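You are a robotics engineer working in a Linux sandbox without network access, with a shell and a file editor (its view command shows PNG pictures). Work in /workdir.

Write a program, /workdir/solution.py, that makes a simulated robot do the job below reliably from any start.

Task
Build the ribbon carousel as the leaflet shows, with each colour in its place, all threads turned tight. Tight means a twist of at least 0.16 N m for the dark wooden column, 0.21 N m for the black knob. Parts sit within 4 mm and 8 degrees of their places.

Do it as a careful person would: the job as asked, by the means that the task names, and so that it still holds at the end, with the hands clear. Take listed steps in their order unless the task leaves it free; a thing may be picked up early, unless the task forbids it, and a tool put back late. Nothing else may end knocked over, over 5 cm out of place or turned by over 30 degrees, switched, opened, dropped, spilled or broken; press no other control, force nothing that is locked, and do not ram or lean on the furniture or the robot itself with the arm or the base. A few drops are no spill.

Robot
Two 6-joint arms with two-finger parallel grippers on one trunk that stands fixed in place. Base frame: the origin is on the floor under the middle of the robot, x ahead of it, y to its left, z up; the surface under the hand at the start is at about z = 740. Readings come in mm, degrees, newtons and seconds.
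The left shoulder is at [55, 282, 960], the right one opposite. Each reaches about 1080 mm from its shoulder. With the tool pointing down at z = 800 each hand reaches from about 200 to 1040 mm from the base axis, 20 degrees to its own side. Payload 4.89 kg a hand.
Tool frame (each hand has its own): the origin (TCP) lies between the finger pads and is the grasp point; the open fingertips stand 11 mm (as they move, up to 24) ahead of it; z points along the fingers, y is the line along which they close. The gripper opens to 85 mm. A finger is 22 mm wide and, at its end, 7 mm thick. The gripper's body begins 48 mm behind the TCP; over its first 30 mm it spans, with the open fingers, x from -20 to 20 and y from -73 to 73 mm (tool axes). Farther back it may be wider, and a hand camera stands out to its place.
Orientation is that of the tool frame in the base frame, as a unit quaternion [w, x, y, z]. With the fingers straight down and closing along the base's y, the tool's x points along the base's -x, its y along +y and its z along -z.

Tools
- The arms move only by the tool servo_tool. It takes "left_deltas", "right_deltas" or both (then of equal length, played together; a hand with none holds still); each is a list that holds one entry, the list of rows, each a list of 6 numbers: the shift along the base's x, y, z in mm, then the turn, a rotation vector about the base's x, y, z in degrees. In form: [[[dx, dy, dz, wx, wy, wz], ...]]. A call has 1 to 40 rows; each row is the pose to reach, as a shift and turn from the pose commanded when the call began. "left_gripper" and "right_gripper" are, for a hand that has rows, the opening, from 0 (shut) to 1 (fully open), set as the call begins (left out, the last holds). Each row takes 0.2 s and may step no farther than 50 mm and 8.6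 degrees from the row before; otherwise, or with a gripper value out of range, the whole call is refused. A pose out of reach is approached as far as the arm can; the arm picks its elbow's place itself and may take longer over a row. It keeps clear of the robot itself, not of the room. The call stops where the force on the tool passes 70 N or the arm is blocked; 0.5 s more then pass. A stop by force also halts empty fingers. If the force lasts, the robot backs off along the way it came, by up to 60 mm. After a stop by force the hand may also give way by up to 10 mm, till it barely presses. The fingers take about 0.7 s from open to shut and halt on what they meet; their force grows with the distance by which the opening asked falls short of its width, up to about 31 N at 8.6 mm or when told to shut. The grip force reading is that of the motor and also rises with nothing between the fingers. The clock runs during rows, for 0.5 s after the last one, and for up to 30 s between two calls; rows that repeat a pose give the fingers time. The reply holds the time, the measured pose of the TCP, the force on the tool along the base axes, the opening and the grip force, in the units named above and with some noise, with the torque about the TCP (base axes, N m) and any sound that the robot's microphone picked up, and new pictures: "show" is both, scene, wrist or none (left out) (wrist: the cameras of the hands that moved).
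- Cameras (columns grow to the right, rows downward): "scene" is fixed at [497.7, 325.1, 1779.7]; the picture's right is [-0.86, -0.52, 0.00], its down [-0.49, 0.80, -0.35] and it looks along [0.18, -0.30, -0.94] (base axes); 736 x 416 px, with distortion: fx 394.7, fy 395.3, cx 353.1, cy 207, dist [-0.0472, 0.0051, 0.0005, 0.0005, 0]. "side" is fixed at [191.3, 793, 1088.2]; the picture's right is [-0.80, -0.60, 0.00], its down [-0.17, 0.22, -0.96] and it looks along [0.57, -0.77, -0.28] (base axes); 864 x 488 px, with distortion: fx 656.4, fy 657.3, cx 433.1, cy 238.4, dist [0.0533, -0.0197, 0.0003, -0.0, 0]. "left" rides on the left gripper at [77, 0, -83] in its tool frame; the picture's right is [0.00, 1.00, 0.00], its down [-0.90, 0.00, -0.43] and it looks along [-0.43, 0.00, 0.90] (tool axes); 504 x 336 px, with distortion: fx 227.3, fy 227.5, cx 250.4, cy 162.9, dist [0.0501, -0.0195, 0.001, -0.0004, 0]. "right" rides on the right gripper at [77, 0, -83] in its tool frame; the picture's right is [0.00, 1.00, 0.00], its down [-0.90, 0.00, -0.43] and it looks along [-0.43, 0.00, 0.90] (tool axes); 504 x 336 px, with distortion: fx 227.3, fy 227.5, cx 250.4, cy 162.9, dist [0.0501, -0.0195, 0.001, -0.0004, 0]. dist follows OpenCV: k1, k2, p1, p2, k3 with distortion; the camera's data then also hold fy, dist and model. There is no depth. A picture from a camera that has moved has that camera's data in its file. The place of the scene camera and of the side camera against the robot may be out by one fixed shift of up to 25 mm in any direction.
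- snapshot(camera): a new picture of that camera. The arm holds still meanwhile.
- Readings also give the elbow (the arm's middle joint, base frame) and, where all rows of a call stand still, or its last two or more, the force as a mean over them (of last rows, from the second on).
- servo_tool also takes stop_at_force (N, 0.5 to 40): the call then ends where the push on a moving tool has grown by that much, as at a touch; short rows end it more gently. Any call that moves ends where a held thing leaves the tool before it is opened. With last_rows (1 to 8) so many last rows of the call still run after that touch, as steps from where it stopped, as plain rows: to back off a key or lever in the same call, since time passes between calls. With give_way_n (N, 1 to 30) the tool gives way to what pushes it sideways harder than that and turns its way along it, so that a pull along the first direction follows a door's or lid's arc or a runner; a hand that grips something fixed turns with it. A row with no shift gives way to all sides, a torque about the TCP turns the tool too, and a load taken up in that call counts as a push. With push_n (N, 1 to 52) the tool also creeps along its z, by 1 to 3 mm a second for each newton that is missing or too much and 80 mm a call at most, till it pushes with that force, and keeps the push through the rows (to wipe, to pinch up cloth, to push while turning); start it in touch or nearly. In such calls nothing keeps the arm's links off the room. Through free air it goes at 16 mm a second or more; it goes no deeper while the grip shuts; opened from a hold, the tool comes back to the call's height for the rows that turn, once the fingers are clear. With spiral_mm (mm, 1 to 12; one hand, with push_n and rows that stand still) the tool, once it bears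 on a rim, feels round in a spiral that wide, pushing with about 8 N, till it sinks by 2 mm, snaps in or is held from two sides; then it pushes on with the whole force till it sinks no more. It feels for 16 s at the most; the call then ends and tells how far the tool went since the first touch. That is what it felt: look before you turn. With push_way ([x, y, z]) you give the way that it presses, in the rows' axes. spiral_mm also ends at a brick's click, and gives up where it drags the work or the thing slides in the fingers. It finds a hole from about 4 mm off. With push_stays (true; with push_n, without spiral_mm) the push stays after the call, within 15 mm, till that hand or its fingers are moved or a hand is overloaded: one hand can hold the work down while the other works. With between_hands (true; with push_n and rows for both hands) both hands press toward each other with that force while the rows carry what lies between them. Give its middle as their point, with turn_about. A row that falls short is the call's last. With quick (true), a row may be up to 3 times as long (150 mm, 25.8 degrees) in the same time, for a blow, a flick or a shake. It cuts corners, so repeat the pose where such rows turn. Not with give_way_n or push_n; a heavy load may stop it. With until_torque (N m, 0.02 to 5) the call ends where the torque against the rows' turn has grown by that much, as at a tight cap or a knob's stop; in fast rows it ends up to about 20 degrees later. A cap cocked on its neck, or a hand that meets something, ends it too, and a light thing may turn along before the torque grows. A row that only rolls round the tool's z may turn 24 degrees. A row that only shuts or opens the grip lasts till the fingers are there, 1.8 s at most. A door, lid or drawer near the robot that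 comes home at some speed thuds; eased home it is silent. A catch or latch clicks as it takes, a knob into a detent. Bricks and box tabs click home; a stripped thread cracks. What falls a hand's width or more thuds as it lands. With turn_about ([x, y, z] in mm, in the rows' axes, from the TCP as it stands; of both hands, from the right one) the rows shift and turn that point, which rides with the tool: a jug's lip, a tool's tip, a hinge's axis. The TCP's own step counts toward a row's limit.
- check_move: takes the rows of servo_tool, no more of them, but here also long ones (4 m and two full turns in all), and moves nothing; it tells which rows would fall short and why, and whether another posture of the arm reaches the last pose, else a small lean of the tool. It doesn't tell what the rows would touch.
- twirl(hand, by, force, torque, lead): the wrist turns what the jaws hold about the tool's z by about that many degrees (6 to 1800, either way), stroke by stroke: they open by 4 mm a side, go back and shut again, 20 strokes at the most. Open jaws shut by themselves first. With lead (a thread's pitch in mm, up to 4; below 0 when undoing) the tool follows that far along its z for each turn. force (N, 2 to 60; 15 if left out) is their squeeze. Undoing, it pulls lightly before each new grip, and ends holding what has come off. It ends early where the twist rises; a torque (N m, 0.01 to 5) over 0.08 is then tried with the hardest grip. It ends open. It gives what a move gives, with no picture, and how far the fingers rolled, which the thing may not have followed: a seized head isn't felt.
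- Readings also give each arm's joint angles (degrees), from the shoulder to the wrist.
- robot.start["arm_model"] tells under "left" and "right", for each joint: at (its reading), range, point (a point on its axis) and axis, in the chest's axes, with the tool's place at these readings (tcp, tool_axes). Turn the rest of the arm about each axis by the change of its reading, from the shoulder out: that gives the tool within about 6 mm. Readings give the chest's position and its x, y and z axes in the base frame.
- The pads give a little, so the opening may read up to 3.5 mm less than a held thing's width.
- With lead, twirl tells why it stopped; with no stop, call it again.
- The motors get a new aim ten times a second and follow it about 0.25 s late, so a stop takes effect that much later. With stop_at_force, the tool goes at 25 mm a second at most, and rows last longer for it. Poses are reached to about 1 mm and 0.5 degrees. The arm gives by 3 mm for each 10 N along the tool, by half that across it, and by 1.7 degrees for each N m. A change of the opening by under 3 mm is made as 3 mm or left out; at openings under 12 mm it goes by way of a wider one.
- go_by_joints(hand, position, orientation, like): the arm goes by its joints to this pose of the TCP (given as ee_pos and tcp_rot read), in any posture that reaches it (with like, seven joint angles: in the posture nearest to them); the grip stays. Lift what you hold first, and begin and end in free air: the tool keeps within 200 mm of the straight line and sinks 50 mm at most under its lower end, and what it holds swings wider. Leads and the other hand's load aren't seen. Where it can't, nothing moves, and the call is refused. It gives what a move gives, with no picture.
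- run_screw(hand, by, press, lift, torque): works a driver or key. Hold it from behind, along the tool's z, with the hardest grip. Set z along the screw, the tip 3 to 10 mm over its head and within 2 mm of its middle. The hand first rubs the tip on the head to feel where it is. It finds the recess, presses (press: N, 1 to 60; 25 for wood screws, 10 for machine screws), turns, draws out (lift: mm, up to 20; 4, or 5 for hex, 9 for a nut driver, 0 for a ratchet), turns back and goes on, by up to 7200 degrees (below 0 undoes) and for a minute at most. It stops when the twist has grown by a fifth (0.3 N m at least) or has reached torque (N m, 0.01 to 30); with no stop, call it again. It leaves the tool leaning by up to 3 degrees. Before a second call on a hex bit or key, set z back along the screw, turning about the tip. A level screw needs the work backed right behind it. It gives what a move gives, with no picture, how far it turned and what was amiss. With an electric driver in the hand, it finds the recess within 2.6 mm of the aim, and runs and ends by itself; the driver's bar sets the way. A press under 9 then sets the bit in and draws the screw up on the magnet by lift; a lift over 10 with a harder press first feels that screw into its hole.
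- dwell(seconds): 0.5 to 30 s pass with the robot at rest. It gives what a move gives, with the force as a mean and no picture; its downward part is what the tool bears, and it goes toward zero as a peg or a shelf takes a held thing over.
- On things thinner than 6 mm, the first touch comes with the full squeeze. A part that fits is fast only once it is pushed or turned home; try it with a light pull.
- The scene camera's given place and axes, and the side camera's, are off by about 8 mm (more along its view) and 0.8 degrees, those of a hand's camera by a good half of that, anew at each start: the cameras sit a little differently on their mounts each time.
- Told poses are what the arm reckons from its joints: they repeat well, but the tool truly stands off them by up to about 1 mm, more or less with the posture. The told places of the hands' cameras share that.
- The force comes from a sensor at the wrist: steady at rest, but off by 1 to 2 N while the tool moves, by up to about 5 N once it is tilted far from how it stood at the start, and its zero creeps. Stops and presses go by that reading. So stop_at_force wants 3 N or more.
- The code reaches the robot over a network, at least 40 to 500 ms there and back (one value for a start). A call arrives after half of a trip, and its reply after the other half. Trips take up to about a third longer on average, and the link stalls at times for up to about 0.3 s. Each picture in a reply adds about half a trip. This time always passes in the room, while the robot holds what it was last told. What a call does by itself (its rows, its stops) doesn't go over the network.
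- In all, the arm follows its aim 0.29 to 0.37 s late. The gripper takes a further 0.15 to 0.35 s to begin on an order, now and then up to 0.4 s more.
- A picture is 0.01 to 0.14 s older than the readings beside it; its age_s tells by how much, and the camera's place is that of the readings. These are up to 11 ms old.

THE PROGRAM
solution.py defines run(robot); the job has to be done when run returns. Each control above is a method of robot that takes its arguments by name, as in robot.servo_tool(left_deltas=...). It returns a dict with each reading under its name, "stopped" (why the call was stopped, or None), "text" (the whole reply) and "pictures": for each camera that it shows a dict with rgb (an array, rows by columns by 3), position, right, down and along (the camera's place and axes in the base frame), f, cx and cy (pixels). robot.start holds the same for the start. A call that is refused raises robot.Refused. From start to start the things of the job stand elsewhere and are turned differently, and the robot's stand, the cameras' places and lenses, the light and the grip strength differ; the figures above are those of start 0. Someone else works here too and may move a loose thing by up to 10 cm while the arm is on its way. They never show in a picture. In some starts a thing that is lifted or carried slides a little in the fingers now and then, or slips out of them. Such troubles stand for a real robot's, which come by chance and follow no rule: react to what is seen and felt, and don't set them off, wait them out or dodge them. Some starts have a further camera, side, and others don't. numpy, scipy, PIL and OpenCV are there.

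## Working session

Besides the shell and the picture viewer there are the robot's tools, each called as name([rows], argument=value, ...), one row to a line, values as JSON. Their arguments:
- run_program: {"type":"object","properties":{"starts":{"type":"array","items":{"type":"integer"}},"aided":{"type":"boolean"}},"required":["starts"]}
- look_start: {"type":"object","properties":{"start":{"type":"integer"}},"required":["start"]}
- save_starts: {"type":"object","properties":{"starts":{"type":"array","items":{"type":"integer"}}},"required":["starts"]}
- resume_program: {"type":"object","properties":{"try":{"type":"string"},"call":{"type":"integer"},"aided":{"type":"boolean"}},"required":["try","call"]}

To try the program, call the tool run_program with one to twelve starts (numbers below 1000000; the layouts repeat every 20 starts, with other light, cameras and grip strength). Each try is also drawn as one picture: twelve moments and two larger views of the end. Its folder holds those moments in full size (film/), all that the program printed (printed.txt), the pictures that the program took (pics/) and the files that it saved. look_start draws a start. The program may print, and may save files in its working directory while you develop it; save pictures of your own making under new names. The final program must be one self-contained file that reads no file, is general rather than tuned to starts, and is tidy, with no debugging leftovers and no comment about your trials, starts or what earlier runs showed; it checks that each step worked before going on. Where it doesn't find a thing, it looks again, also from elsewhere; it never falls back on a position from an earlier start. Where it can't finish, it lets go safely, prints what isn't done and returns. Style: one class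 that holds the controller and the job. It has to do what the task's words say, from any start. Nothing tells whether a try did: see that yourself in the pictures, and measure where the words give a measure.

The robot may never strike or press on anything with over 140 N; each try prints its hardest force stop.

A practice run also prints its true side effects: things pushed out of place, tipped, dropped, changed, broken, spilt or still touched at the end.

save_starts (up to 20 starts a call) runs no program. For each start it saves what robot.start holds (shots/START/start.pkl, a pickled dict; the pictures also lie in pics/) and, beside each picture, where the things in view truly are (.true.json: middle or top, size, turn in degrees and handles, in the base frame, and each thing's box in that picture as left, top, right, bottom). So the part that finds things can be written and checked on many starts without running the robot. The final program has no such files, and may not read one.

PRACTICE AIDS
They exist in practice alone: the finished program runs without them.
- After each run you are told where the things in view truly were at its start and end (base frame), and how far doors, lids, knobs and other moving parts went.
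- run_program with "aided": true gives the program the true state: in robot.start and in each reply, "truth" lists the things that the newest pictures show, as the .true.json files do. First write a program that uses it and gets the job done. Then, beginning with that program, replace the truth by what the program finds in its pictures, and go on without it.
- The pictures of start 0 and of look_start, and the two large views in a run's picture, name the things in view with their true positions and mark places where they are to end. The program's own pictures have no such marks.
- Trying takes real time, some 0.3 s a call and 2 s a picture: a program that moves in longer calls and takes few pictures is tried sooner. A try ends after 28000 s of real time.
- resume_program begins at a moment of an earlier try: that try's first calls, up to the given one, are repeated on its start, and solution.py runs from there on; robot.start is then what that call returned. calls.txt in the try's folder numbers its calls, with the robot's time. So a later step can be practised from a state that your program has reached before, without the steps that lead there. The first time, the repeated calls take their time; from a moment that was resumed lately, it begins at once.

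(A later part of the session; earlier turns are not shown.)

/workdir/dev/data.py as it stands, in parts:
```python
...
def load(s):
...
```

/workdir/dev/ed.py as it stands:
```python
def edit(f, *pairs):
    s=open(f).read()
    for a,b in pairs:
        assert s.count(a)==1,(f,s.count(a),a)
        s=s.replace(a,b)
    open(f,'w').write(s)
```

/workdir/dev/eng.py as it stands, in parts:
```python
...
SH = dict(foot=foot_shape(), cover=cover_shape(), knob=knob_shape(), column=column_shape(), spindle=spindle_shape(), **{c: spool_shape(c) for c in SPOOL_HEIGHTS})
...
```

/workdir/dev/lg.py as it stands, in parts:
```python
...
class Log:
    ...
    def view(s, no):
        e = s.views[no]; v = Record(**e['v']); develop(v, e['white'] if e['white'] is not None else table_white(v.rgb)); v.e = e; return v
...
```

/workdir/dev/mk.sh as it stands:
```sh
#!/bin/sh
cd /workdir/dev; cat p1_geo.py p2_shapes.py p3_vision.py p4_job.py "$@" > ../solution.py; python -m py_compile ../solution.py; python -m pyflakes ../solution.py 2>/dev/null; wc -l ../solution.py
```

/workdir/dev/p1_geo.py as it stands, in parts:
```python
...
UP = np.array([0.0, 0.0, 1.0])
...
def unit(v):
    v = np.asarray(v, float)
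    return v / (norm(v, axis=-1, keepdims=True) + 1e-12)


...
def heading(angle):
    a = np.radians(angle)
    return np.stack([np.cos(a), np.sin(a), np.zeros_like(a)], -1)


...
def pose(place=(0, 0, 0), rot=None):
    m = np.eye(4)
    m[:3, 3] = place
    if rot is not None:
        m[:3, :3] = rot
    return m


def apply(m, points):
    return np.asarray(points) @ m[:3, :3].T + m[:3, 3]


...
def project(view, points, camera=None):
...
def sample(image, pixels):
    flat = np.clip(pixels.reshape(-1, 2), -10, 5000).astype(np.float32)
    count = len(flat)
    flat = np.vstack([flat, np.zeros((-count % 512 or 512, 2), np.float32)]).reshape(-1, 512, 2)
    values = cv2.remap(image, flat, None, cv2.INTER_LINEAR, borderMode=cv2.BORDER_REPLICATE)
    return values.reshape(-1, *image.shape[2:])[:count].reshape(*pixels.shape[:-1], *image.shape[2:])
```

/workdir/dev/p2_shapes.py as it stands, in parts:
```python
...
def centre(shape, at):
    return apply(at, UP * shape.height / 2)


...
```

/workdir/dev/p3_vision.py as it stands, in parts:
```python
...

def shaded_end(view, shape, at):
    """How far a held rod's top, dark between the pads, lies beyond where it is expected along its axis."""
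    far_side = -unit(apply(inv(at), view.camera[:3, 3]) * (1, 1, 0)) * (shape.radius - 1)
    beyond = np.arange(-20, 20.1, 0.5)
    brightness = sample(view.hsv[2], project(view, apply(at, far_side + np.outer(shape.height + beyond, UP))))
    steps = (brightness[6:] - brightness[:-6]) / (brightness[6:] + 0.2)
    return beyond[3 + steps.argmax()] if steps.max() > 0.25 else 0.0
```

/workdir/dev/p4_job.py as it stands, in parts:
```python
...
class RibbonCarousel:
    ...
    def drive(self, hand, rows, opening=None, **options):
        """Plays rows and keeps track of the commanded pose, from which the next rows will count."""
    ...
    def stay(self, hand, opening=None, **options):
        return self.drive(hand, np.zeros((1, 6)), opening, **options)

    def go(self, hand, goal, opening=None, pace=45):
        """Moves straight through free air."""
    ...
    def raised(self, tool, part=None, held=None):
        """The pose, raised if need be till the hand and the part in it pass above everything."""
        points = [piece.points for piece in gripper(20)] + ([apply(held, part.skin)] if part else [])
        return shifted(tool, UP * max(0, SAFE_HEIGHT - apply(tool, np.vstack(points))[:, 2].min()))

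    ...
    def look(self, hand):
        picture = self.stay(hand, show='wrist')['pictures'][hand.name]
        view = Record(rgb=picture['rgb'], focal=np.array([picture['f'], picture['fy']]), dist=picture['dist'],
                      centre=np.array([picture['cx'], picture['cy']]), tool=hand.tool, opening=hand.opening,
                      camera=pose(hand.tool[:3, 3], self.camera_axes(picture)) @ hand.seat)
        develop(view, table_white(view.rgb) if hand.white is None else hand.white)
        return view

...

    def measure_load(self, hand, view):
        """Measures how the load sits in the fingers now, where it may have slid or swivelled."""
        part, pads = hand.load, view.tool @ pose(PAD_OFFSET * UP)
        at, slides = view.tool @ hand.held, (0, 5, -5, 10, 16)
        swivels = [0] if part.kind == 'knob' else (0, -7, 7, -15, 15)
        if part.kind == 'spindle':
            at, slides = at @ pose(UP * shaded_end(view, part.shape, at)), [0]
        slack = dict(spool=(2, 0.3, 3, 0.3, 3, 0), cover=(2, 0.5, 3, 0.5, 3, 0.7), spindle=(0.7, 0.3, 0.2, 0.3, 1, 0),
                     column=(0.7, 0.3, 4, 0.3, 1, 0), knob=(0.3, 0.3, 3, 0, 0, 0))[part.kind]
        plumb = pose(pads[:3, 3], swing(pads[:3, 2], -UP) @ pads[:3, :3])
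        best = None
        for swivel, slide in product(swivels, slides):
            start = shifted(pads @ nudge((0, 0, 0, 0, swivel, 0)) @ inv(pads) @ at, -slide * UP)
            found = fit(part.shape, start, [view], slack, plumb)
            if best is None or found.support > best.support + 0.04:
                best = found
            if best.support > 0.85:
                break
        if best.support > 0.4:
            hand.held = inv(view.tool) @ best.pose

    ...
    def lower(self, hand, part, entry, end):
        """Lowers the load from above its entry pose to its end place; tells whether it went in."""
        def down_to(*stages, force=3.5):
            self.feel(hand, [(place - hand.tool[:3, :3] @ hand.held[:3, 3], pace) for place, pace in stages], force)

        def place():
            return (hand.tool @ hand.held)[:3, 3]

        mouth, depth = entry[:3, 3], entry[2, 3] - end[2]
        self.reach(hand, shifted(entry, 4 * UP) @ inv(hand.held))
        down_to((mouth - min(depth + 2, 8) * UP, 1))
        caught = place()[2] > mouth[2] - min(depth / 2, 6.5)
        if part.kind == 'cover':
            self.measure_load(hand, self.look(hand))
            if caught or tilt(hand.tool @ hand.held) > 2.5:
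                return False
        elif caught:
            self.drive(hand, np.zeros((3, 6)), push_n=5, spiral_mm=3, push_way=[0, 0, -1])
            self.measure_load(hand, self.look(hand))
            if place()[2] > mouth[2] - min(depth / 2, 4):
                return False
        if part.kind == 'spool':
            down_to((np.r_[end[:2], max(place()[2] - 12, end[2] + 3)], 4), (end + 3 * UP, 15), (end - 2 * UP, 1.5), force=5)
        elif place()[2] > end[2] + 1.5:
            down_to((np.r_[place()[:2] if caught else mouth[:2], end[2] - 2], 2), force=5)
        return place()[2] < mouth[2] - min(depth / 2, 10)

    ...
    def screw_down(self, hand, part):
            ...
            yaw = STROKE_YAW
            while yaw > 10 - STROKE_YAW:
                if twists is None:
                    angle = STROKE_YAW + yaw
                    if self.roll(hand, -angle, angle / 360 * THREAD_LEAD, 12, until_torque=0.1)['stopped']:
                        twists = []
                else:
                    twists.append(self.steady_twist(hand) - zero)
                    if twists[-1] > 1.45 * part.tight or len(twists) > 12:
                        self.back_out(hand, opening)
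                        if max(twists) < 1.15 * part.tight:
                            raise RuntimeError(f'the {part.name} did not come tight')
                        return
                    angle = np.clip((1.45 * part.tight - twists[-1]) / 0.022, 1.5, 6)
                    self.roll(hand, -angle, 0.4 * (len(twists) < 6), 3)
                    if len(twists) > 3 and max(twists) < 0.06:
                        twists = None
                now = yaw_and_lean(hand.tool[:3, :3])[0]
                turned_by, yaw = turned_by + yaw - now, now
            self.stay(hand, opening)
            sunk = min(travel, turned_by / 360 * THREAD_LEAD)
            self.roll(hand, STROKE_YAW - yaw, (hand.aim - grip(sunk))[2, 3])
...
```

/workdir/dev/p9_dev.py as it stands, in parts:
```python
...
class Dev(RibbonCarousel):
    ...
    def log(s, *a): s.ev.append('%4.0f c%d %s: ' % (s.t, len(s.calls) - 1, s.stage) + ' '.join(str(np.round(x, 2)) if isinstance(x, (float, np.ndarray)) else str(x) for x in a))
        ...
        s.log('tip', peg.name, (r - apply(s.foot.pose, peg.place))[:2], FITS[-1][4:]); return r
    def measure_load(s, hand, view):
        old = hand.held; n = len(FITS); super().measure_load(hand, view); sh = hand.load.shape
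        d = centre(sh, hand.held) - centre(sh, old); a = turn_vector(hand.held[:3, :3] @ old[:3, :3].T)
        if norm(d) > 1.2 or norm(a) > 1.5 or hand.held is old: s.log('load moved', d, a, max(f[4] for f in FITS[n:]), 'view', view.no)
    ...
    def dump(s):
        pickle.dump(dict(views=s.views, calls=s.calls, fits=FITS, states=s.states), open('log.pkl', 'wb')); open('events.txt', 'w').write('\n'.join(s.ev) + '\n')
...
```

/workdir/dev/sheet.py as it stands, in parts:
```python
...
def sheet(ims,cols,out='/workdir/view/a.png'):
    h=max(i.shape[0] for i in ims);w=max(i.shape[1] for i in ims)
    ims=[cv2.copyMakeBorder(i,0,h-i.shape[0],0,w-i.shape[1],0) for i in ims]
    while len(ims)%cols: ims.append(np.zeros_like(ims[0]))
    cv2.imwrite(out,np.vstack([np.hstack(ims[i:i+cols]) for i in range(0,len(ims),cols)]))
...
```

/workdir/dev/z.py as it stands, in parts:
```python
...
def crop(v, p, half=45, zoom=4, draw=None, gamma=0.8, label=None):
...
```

```bash
cd /workdir/dev; cat lg.py eng.py t10.py; grep -n "spindle" ../runs/015_start82/events.txt | head -40
```

```text
from eng import *
np.set_printoptions(precision=2, suppress=True, linewidth=200)
class Log:
    def __init__(s, run):
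        d = pickle.load(open(f'/workdir/runs/{run}/log.pkl', 'rb')); s.views = d['views']; s.calls = d['calls']; s.fits = d['fits']; s.run = run
    def view(s, no):
        e = s.views[no]; v = Record(**e['v']); develop(v, e['white'] if e['white'] is not None else table_white(v.rgb)); v.e = e; return v
    def truth(s, call, name):
        for c in range(call, -1, -1):
            for t in s.calls[c][2].get('truth', []):
                if t['name'] == name: return c, t
    def show(s, a, b, hand='right'):
        for i in range(a, min(b, len(s.calls))):
            st, names, r = s.calls[i]
            w, x, y, z = r[hand + '_tcp_rot']; yl = yaw_and_lean(Rotation.from_quat([x, y, z, w]).as_matrix())
            print(i, round(r['time_s']), '<'.join(n for n in names[1:5] if n not in ('drive',)), r[hand + '_ee_pos'], round(yl[0], 1), yl[1][:2].round(1), 'F', r[hand + '_force'], 'o', r[hand + '_opening'], (r.get('stopped') or '')[:50])
    def fitsof(s, a, b):
        for n, vs, st, p, sup, cnt in s.fits:
            if a <= s.views[vs[-1]]['call'] <= b: print(n, vs, 'c', s.views[vs[-1]]['call'], st[:3, 3], '->', p[:3, 3], 'yaw %.1f tilt %.1f' % (bearing(p[:3, 0]), tilt(p)), sup, cnt)
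import sys; sys.path.insert(0, '/workdir/dev')
exec(''.join(open(f'/workdir/dev/{n}.py').read() for n in ('p1_geo', 'p2_shapes', 'p3_vision')))
import pickle, os, time
inverse = inv
from geo import CAMERA_PLACE, CAMERA_AXES
from ds import d9, d11, S9, S11
from z import crop
from sheet import sheet
SH = dict(foot=foot_shape(), cover=cover_shape(), knob=knob_shape(), column=column_shape(), spindle=spindle_shape(), **{c: spool_shape(c) for c in SPOOL_HEIGHTS})
def shape_of(n): return SH['spindle' if n.startswith('spindle') else n]
def prep(V):
    w = {c: np.mean([table_white(v.rgb) for v in V if v.cam == c and v.tag == 'survey'], 0) for c in ('left', 'right')}
    for v in V: develop(v, w[v.cam])
    return V
def true_pose(v, n):
    t = v.truth[n]; c = np.array(t['centre'], float); sh = shape_of(n)
    if n == 'cover': return pose([*(c - 13.5 * heading(t['yaw'] + 90))[:2], t['foot_top_z'][0]], turn((0, 0, t['yaw'] + 90)))
    if n == 'foot': return pose([c[0], c[1], 740], turn((0, 0, t['yaw'] + 90)))
    return pose([c[0], c[1], t['foot_top_z'][0] if t['tilt'] < 2 else c[2] - sh.height / 2])
def shown(v, res, i, half=60, zoom=3, label=None, centre=None):
    pts, ways, goals, cl = res.marks[i]; uv = project(v, apply(res.pose, pts))
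    good = (np.abs(res.misses[i]) < 1.2) & (cl > 0.2)
    c = uv.mean(0).round().astype(int) if len(uv) else np.array([250, 160])
    return crop(v, c, half, zoom, [(uv[good], (0, 255, 0)), (uv[~good], (0, 0, 255))], label=label)
def calibrated9(s):
    V = prep(d9(s))
    for cam in ('right', 'left'):
        C = [v for v in V if v.cam == cam and v.tag == 'calib']
        r = fit(SH['foot'], true_pose(C[0], 'foot'), C, (10, 10, 0, 0, 0, 5), reaches=(12, 7, 4, 2.5, 2), calibrate=True)
        for v in V:
            if v.cam == cam: v.camera = v.tool @ pose(CAMERA_PLACE, CAMERA_AXES) @ r.seat
    return V
import sys; sys.path.insert(0, '/workdir')
from lg import *
import solution as S
c = S.RibbonCarousel(Record(start=pickle.load(open('/workdir/shots/0/start.pkl', 'rb'))))
for run in sys.argv[1:]:
    L = Log(run); seen = set()
    for no, e in enumerate(L.views):
        if e['load'] and e['v']['fr'] in ('look_at_foot', 'insert') and (e['load'], e['v']['fr']) not in seen and e['load'] != 'cover':
            seen.add((e['load'], e['v']['fr'])); v = L.view(no); h = c.left; h.load = next(p for p in c.parts if p.name == e['load']); out = []
            for sl in (0, 4, 7, 12, -4):
                h.held = shifted(e['held'], [0, 0, -sl]); n = len(S.FITS); c.measure_load(h, v)
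                out.append('%5.1f(%.2f)' % ((h.held - e['held'])[2, 3], max(f[4] for f in S.FITS[n:])))
            print(run[-2:], e['load'][:12].ljust(12), e['v']['fr'][:6], *out)
19: 278 c149 back spindle: begin
20: 286 c153 back spindle: take yaw/lean 0.0 [0. 0. 0.] pitch 0.0 open 26 at [ 691.94 -360.78  746.01] tilt 0.0
21: 310 c167 back spindle: load moved [  1.43  -0.02 -18.63] [-0.01  5.27 -0.  ] 0.78 view 33
22: 319 c172 back spindle: load moved [-0.67 -0.04 -5.96] [ 0.   -0.08 -0.  ] 0.74 view 34
23: 321 c173 back spindle: lower False spiral off [-1.52  0.28  9.7 ] tilt 0.99 yaw -3.44
24: 326 c177 back spindle: load moved [ 0.08  0.07 10.45] [-0.1 -0.8  0. ] 0.85 view 35
25: 331 c181 back spindle: load moved [ 0.25 -0.08 -8.51] [0.03 1.41 0.  ] 0.78 view 36
26: 338 c185 back spindle: lower True  off [ 0.16 -0.04  7.77] tilt 0.02 yaw -3.44
27: 345 c190 back spindle: confirm True [-0.03  0.26  0.08] tilt 0.05 (np.float64(0.76), 36) foot [np.float64(0.94)] [663.34  -1.53] 176.34
28: 345 c190 left spindle: begin
29: 352 c194 left spindle: take yaw/lean -0.0 [ 0. -0.  0.] pitch 0.0 open 26 at [ 616.98 -355.41  746.74] tilt 0.0
30: 370 c205 left spindle: load moved [ -0.04  -0.11 -16.  ] [ 0.01 -0.07  0.  ] 0.75 view 42
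31: 374 c208 left spindle: load moved [-0.95 -0.03 15.99] [-0.01 -0.88 -0.  ] 0.79 view 43
32: 381 c211 left spindle: lower True  off [ 0.21 -0.29  0.43] tilt 0.09 yaw -18.3
33: 388 c216 left spindle: confirm True [-0.03  0.19  0.36] tilt 0.06 (np.float64(0.8), 36) foot [np.float64(0.97)] [663.49  -1.12] 176.63
34: 388 c216 right spindle: begin
35: 395 c220 right spindle: take yaw/lean -0.0 [ 0. -0.  0.] pitch 0.0 open 26 at [ 542.53 -350.26  745.79] tilt 0.0
36: 425 c237 right spindle: lower True  off [0.07 0.08 0.35] tilt 0.13 yaw 11.93
37: 432 c242 right spindle: confirm True [ 0.18 -0.21 -1.04] tilt 0.13 (np.float64(0.69), 35) foot [np.float64(0.96)] [663.11  -1.22] 176.58
40: 462 c260 blue spool: tip right spindle [-1.03 -0.14] (np.float64(0.68), 23)
45: 508 c288 red spool: tip left spindle [-0.32  0.14] (np.float64(0.71), 23)
50: 556 c316 purple spool: tip back spindle [-0.57  0.3 ] (np.float64(0.7), 22)
55: 604 c344 orange spool: tip right spindle [ 0.1  -0.78] (np.float64(0.73), 21)
60: 655 c372 teal spool: tip left spindle [-0.8  -0.38] (np.float64(0.82), 23)
65: 704 c400 yellow spool: tip back spindle [-0.1 -0.1] (np.float64(0.82), 23)
70: 753 c428 green spool: tip right spindle [-0.01 -0.6 ] (np.float64(0.81), 21)
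75: 802 c456 pink spool: tip left spindle [-0.03 -0.06] (np.float64(0.8), 20)
81: 856 c487 cover: tip back spindle [0.51 0.06] (np.float64(0.77), 21)
82: 859 c489 cover: tip left spindle [-0.09  0.32] (np.float64(0.8), 20)
83: 861 c491 cover: tip right spindle [ 0.01 -0.51] (np.float64(0.76), 20)
```

```bash
cd /workdir/dev; cat z.py sheet.py; cat > s1.py <<'E'
from lg import *
L = Log('015_start82'); ims = []
for no in (33, 34, 35, 36, 42, 43):
    v = L.view(no); e = v.e; sh = SH['spindle']; at = v.tool @ e['held']
    far = -unit(apply(inv(at), v.camera[:3, 3]) * (1, 1, 0)) * 4
    b = np.arange(-20, 20.1, 5); uv = project(v, apply(at, far + np.outer(122 + b, UP)))
    ims.append(crop(v, np.array([250, 205]), 65, 3, [(uv, (0, 255, 0))], label=str(no)))
    print(no, e['held'][:3, 3], sample(v.hsv[2], project(v, apply(at, far + np.outer(122 + np.arange(-20, 20.1, 2), UP)))))
sheet(ims, 3)
E
python s1.py
```

```text
from ds import *
from sheet import sheet
def crop(v, p, half=45, zoom=4, draw=None, gamma=0.8, label=None):
    c = project(v, np.array(p, float)).round().astype(int) if len(p) == 3 else np.array(p)
    im = cv2.copyMakeBorder(v.rgb[:, :, ::-1], 400, 400, 400, 400, 0); c = np.clip(c, -200, 700)
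    im = im[c[1] + 400 - half:c[1] + 400 + half, c[0] + 400 - half:c[0] + 400 + half]
    im = (255 * (cv2.resize(im, None, fx=zoom, fy=zoom, interpolation=cv2.INTER_CUBIC) / 255.) ** gamma).astype(np.uint8)
    for pts, col in draw or []:
        for q in (np.reshape(pts, (-1, 2)) - c + half + 0.5) * zoom - 0.5:
            if abs(q).max() < 3000: cv2.circle(im, tuple((q * 8).round().astype(int)), 8, col, -1, cv2.LINE_AA, 3)
    if label: cv2.putText(im, label, (3, 14), 0, 0.45, (0, 255, 255), 1)
    return im
if __name__ == '__main__':
    ims = []
    for s in (41, 36):
        V = {v.tag: v for v in d11(s)}
        def at(v, n, z=None): t = v.truth[n]; return [*t['centre'][:2], z or t['foot_top_z'][1]]
        v = V['column over']; f = v.truth['foot']
        ims += [crop(v, np.array(at(v, 'foot', 765)) + [-60, 0, 0])]
        v = V['spindle1 v2']; ims += [crop(v, at(v, 'spindle1', 850))]
        v = V['red placed']; ims += [crop(v, np.array(at(v, 'red', 860)))]
        v = V['knob v2']; ims += [crop(v, at(v, 'knob'))]
        v = V['knob target']; ims += [crop(v, at(v, 'foot', 880))]
        v = V['knob lifted']; ims += [crop(v, at(v, 'knob'))]
        v = V['column v2']; ims += [crop(v, at(v, 'column', 850))]
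        v = V['cover target']; ims += [crop(v, at(v, 'green', 880))]
    sheet(ims, 4, '/workdir/view/a.png')
import cv2,pickle,numpy as np,sys
def sheet(ims,cols,out='/workdir/view/a.png'):
    h=max(i.shape[0] for i in ims);w=max(i.shape[1] for i in ims)
    ims=[cv2.copyMakeBorder(i,0,h-i.shape[0],0,w-i.shape[1],0) for i in ims]
    while len(ims)%cols: ims.append(np.zeros_like(ims[0]))
    cv2.imwrite(out,np.vstack([np.hstack(ims[i:i+cols]) for i in range(0,len(ims),cols)]))
if __name__=='__main__':
    L=pickle.load(open(sys.argv[1]+'/log.pkl','rb'))
    z=float(sys.argv[2]);cols=int(sys.argv[3]);crop=eval(sys.argv[4]) if len(sys.argv)>4 else None
    idx=eval(sys.argv[5]) if len(sys.argv)>5 else range(len(L))
    ims=[]
    for i in idx:
        im=L[i]['pic']['rgb'][:,:,::-1]
        if crop: im=im[crop[1]:crop[3],crop[0]:crop[2]]
        im=cv2.resize(im,None,fx=z,fy=z,interpolation=cv2.INTER_CUBIC)
        im=(255*(im/255.)**0.75).astype(np.uint8)
        cv2.putText(im,f"{i} {L[i]['tag']}",(3,16),0,0.55,(0,255,255),1);ims.append(im)
    sheet(ims,cols)
33 [  0.83  -0.14 115.92] [0.46 0.45 0.45 0.47 0.48 0.47 0.37 0.31 0.26 0.21 0.2  0.2  0.42 0.42 0.42 0.41 0.39 0.38 0.41 0.49 0.9 ]
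34 [ 7.86 -0.14 96.99] [0.43 0.43 0.41 0.4  0.32 0.28 0.23 0.23 0.21 0.18 0.19 0.23 0.25 0.43 0.46 0.51 0.46 0.54 0.34 0.13 0.13]
35 [ 7.11 -0.19 91.03] [0.54 0.43 0.34 0.23 0.22 0.67 0.97 0.98 0.97 0.97 0.96 0.97 0.96 0.96 0.95 0.59 0.16 0.16 0.16 0.16 0.16]
36 [  6.35  -0.01 101.56] [0.41 0.4  0.4  0.4  0.38 0.36 0.31 0.26 0.21 0.21 0.27 0.32 0.33 0.36 0.48 0.78 0.8  0.76 0.79 0.78 0.83]
42 [ -0.31  -0.   116.18] [0.58 0.58 0.57 0.58 0.57 0.55 0.45 0.41 0.39 0.39 0.54 0.66 0.33 0.46 0.36 0.65 0.37 0.38 0.61 1.   0.99]
43 [ -0.43  -0.12 100.18] [0.34 0.34 0.54 0.77 0.78 0.79 0.8  0.8  0.82 0.83 0.85 0.83 0.8  0.69 0.52 0.77 0.82 0.87 0.88 0.89 0.51]
```

View /workdir/view/a.png

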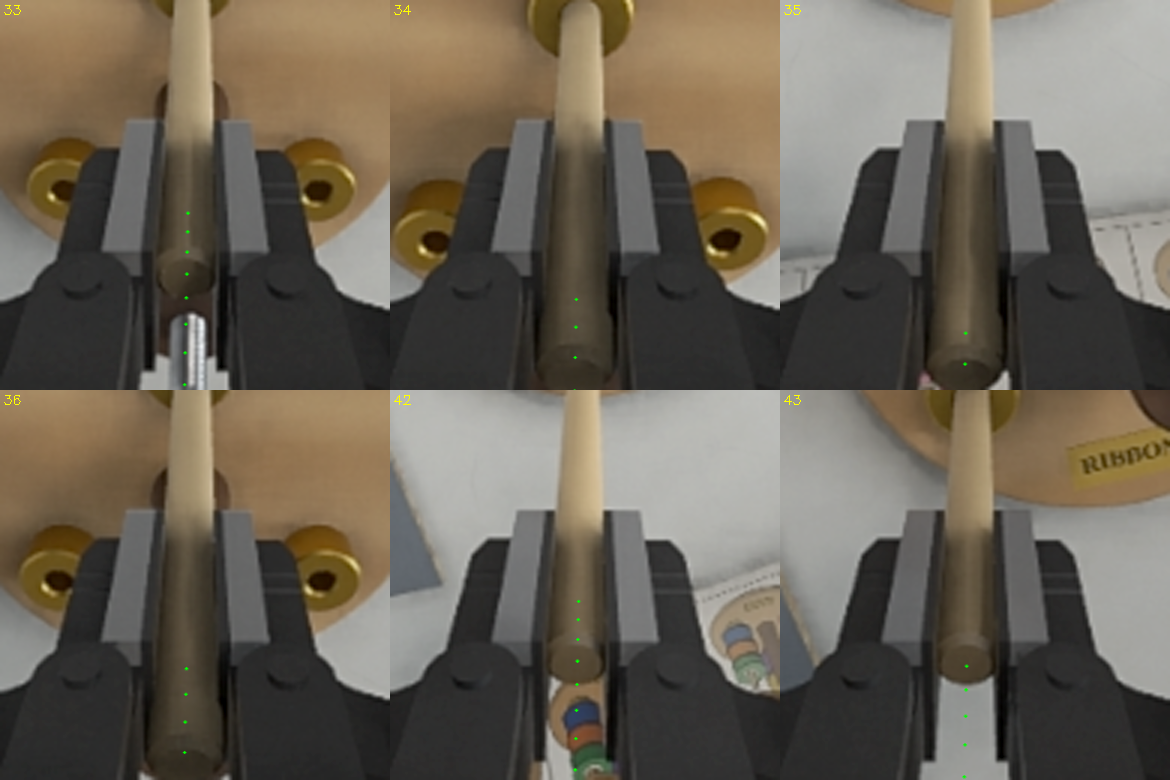

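```bash
cd /workdir/dev; cat > s2.py <<'E'
from lg import *
import glob
sh = SH['spindle']; D = []
for run in sorted(glob.glob('/workdir/runs/01[45]_start*')):
    L = Log(os.path.basename(run))
    for no, e in enumerate(L.views):
        if e['load'] and 'spindle' in e['load'] and e['v']['fr'] in ('look_at_foot', 'insert', 'lower'):
            at = e['v']['tool'] @ e['held']; c = centre(sh, at)
            ts = [t for t in e['truth'] if t['name'].startswith('wooden spindle') and norm(np.array(t['centre']) - c) < 25]
            if not ts: continue
            v = L.view(no)
            far = -unit(apply(inv(at), v.camera[:3, 3]) * (1, 1, 0)) * 4
            b = np.arange(-26, 26.1, 0.5); uv = project(v, apply(at, far + np.outer(122 + b, UP)))
            D.append(dict(run=run[-2:], no=no, fr=e['v']['fr'], true=ts[0]['centre'][2] - c[2], hsv=np.array([sample(x, uv) for x in v.hsv]), old=shaded_end(v, sh, at), tones=sample(v.tones, uv)))
pickle.dump(D, open('/tmp/s2.pkl', 'wb')); print(len(D))
E
python s2.py; cat > s3.py <<'E'
import pickle, numpy as np
D = pickle.load(open('/tmp/s2.pkl', 'rb')); b = np.arange(-26, 26.1, 0.5)
def first(d, thr):
    v = d['hsv'][2][12:-12]; bb = b[12:-12]
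    st = (v[6:] - v[:-6]) / (v[6:] + 0.2)
    pk = np.flatnonzero((st[1:-1] > thr) & (st[1:-1] >= st[2:]) & (st[1:-1] >= st[:-2]))
    return bb[4 + pk[0]] if len(pk) else 0.0
for name, f in [('old', lambda d: d['old'])] + [(f'first{t}', lambda d, t=t: first(d, t)) for t in (0.15, 0.2, 0.25)]:
    e = np.array([f(d) - d['true'] for d in D]); print(name, 'median %.1f' % np.median(e), 'mad %.1f' % np.median(abs(e - np.median(e))), [(d['run'], d['no'], d['fr'][:4], round(d['true'], 1), round(x, 1)) for d, x in zip(D, e) if abs(x) > 3])
print(sorted(round(d['true']) for d in D))
E
python s3.py | sed 's/np.float64//g'
```

```text
153
old median 0.2 mad 0.3 [('76', 46, 'look', (0.1), (7.4)), ('76', 47, 'inse', (-8.0), (7.5)), ('81', 39, 'look', (-0.6), (16.1)), ('82', 33, 'inse', (-0.2), (18.7)), ('82', 34, 'lowe', (-3.7), (9.7)), ('82', 36, 'inse', (0.8), (7.7)), ('82', 42, 'look', (-0.9), (16.9)), ('84', 38, 'look', (-0.3), (18.3)), ('87', 39, 'look', (-0.2), (3.2)), ('94', 40, 'inse', (-0.0), (5.5)), ('99', 46, 'look', (0.1), (10.9))]
first0.15 median 0.2 mad 0.4 [('68', 32, 'look', (0.9), (-5.4)), ('68', 33, 'inse', (-0.3), (-4.7)), ('68', 40, 'inse', (-0.2), (-4.8)), ('75', 33, 'inse', (-0.2), (-11.3)), ('75', 40, 'inse', (0.3), (-11.8)), ('75', 46, 'look', (0.1), (-11.1)), ('75', 47, 'inse', (-0.1), (-10.9)), ('76', 46, 'look', (0.1), (7.4)), ('76', 47, 'inse', (-8.0), (7.5)), ('79', 39, 'look', (0.3), (-11.8)), ('79', 46, 'look', (-0.3), (-11.2)), ('79', 47, 'inse', (0.4), (-11.9)), ('82', 34, 'lowe', (-3.7), (5.2)), ('83', 39, 'look', (-0.0), (-10.5)), ('84', 53, 'look', (-0.4), (-10.6)), ('91', 32, 'look', (0.5), (-11.0)), ('91', 33, 'inse', (-0.9), (-9.6))]
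first0.2 median 0.2 mad 0.3 [('68', 32, 'look', (0.9), (-5.4)), ('68', 33, 'inse', (-0.3), (-4.7)), ('76', 46, 'look', (0.1), (7.4)), ('76', 47, 'inse', (-8.0), (7.5)), ('82', 34, 'lowe', (-3.7), (9.7))]
first0.25 median 0.2 mad 0.3 [('68', 32, 'look', (0.9), (-5.4)), ('68', 33, 'inse', (-0.3), (-4.7)), ('76', 46, 'look', (0.1), (7.4)), ('76', 47, 'inse', (-8.0), (7.5)), ('82', 34, 'lowe', (-3.7), (9.7))]
[-18, -16, -16, -11, -10, -8, -4, -3, -3, -2, -2, -1, -1, -1, -1, -1, -1, -1, -1, -1, -1, -1, -1, -1, -1, -1, -1, -1, -1, -1, -1, -1, -1, -1, -1, 0, 0, 0, 0, 0, 0, 0, 0, 0, 0, 0, 0, 0, 0, 0, 0, 0, 0, 0, 0, 0, 0, 0, 0, 0, 0, 0, 0, 0, 0, 0, 0, 0, 0, 0, 0, 0, 0, 0, 0, 0, 0, 0, 0, 0, 0, 0, 0, 0, 0, 0, 0, 0, 0, 0, 0, 0, 0, 0, 0, 0, 0, 0, 0, 0, 0, 0, 0, 0, 0, 0, 0, 0, 0, 0, 0, 0, 0, 0, 0, 0, 0, 0, 0, 0, 0, 0, 0, 0, 0, 0, 0, 0, 0, 0, 0, 0, 0, 0, 0, 0, 0, 0, 0, 0, 1, 1, 1, 1, 1, 1, 1, 1, 1, 1, 1, 1, 1]
```

```bash
cd /workdir/dev; cat ed.py rep.py; python - <<'E'
from ed import edit
edit('p3_vision.py', ('''def shaded_end(view, shape, at):
    """How far a held rod's top, dark between the pads, lies beyond where it is expected along its axis."""
    far_side = -unit(apply(inv(at), view.camera[:3, 3]) * (1, 1, 0)) * (shape.radius - 1)
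    beyond = np.arange(-20, 20.1, 0.5)
    brightness = sample(view.hsv[2], project(view, apply(at, far_side + np.outer(shape.height + beyond, UP))))
    steps = (brightness[6:] - brightness[:-6]) / (brightness[6:] + 0.2)
    return beyond[3 + steps.argmax()] if steps.max() > 0.25 else 0.0
''', '''def shaded_end(view, shape, at, most):
    """How far a held rod's top, dark between the pads, lies beyond where it is expected along its axis."""
    far_side = -unit(apply(inv(at), view.camera[:3, 3]) * (1, 1, 0)) * (shape.radius - 1)
    beyond = np.arange(-20, most + 2.1, 0.5)
    brightness = sample(view.hsv[2], project(view, apply(at, far_side + np.outer(shape.height + beyond, UP))))
    steps = (brightness[6:] - brightness[:-6]) / (brightness[6:] + 0.2)
    peaks = np.flatnonzero((steps[:-1] > 0.23) & (steps[:-1] >= steps[1:]))
    return beyond[3 + peaks[0]] if len(peaks) else 0.0
'''))
edit('p4_job.py', ('''    def measure_load(self, hand, view):
        """Measures how the load sits in the fingers now, where it may have slid or swivelled."""''',
'''    def measure_load(self, hand, view, pressed=False):
        """Measures how the load sits in the fingers now: it may have swivelled, slid down or, if pressed, up."""'''),
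("shaded_end(view, part.shape, at))", "shaded_end(view, part.shape, at, 18 if pressed else 2))"),
('''push_way=[0, 0, -1])
            self.measure_load(hand, self.look(hand))''', '''push_way=[0, 0, -1])
            self.measure_load(hand, self.look(hand), pressed=True)'''),
("if twists[-1] > 1.45 * part.tight or len(twists) > 12:", "if sum(twist > 1.45 * part.tight for twist in twists) > 1 or len(twists) > 12:"),
("/ 0.022, 1.5, 6)", "/ 0.022, 2, 6)"))
edit('p9_dev.py', ("def measure_load(s, hand, view):", "def measure_load(s, hand, view, **k):"), ("super().measure_load(hand, view);", "super().measure_load(hand, view, **k);"))
E
cat > p9_drop.py <<'E'

class Drop(Dev):
    def __init__(s, robot):
        super().__init__(robot)
        s.rng = np.random.default_rng(int(abs(robot.start['left_ee_pos'][0] * 1000 + robot.start['right_ee_pos'][1] * 10)))
        n = [p.name for p in s.parts]; r = s.rng
        s.drops = {str(x): r.uniform(-0.15, 1.1) for x in [r.choice(n[:4], p=[.4, .2, .2, .2]), r.choice(n[4:8]), r.choice(n[8:12]), r.choice(n[12:])]}
    def look_at_foot(s, hand, yaw):
        if hand.load and hand.load.name in s.drops:
            part = hand.load; f = float(np.clip(s.drops.pop(part.name), 0, 1))
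            s.go(hand, s.raised(hand.aim, part, hand.held))
            place = s.foot.pose[:3, 3] + 27 * heading(yaw); a = hand.aim; goal = np.r_[place[:2], 1000]
            s.go(hand, pose(a[:3, 3] + f * (goal - a[:3, 3]), a[:3, :3]))
            s.log('DROP', f, (hand.tool @ hand.held)[:3, 3], 'foot', s.foot.pose[:2, 3])
            step = unit(goal - a[:3, 3]) * (40 if f < 0.9 else 0)
            s.drive(hand, [np.r_[step * k, 0, 0, 0] for k in (1, 2)], part.width + 12)
            s.stay(hand, 0)
        return super().look_at_foot(hand, yaw)
Dev = Drop
E
./mk.sh p9_dev.py p9_drop.py; python t9.py | tail -3
```

```text
def edit(f, *pairs):
    s=open(f).read()
    for a,b in pairs:
        assert s.count(a)==1,(f,s.count(a),a)
        s=s.replace(a,b)
    open(f,'w').write(s)
from lg import *
from w1 import joints
import sys,glob,re
for d in sorted(glob.glob(f'/workdir/runs/{sys.argv[1]}_start*')):
    run=d.split('/')[-1]; L=Log(run); ev=open(d+'/events.txt').read().split('\n')
    ys=min(joints(c[2],'right')[1][1] for c in L.calls)
    stops=[(i,c[0][:6],c[2]['stopped'].split('): ')[-1][:25]) for i,c in enumerate(L.calls) if c[2].get('stopped') and not any(k in c[1] for k in ('lower','screw_down','set_down'))]
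    blocked=[i for i,c in enumerate(L.calls) if 'blocked' in (c[2].get('stopped') or '')]
    tw={}
    for l in ev:
        if ' twist ' in l: tw.setdefault(l.split()[2],[]).append(float(l.split()[-3]))
    F=max(norm(c[2][h+'_force']) for c in L.calls for h in('left','right'))
    print(run[9:],'ymin %.0f'%ys,'Fmax %.0f'%F,'tw',[(round(max(v)-v[0],2),len(v)) for v in tw.values()],'spiral',[l.split(':')[0].split(None,2)[2][:9] for l in ev if 'lower' in l and 'spiral' in l],'miss',[l.split(':')[0].split(None,2)[2][:9] for l in ev if 'lower False' in l],stops,blocked)
    for l in ev:
        if ('NOTE' in l and 'spiral' not in l) or 'confirm False' in l: print('    ',l[:150])
1343 ../solution.py
17 2.5s 
18 2.0s 
19 2.4s 
```

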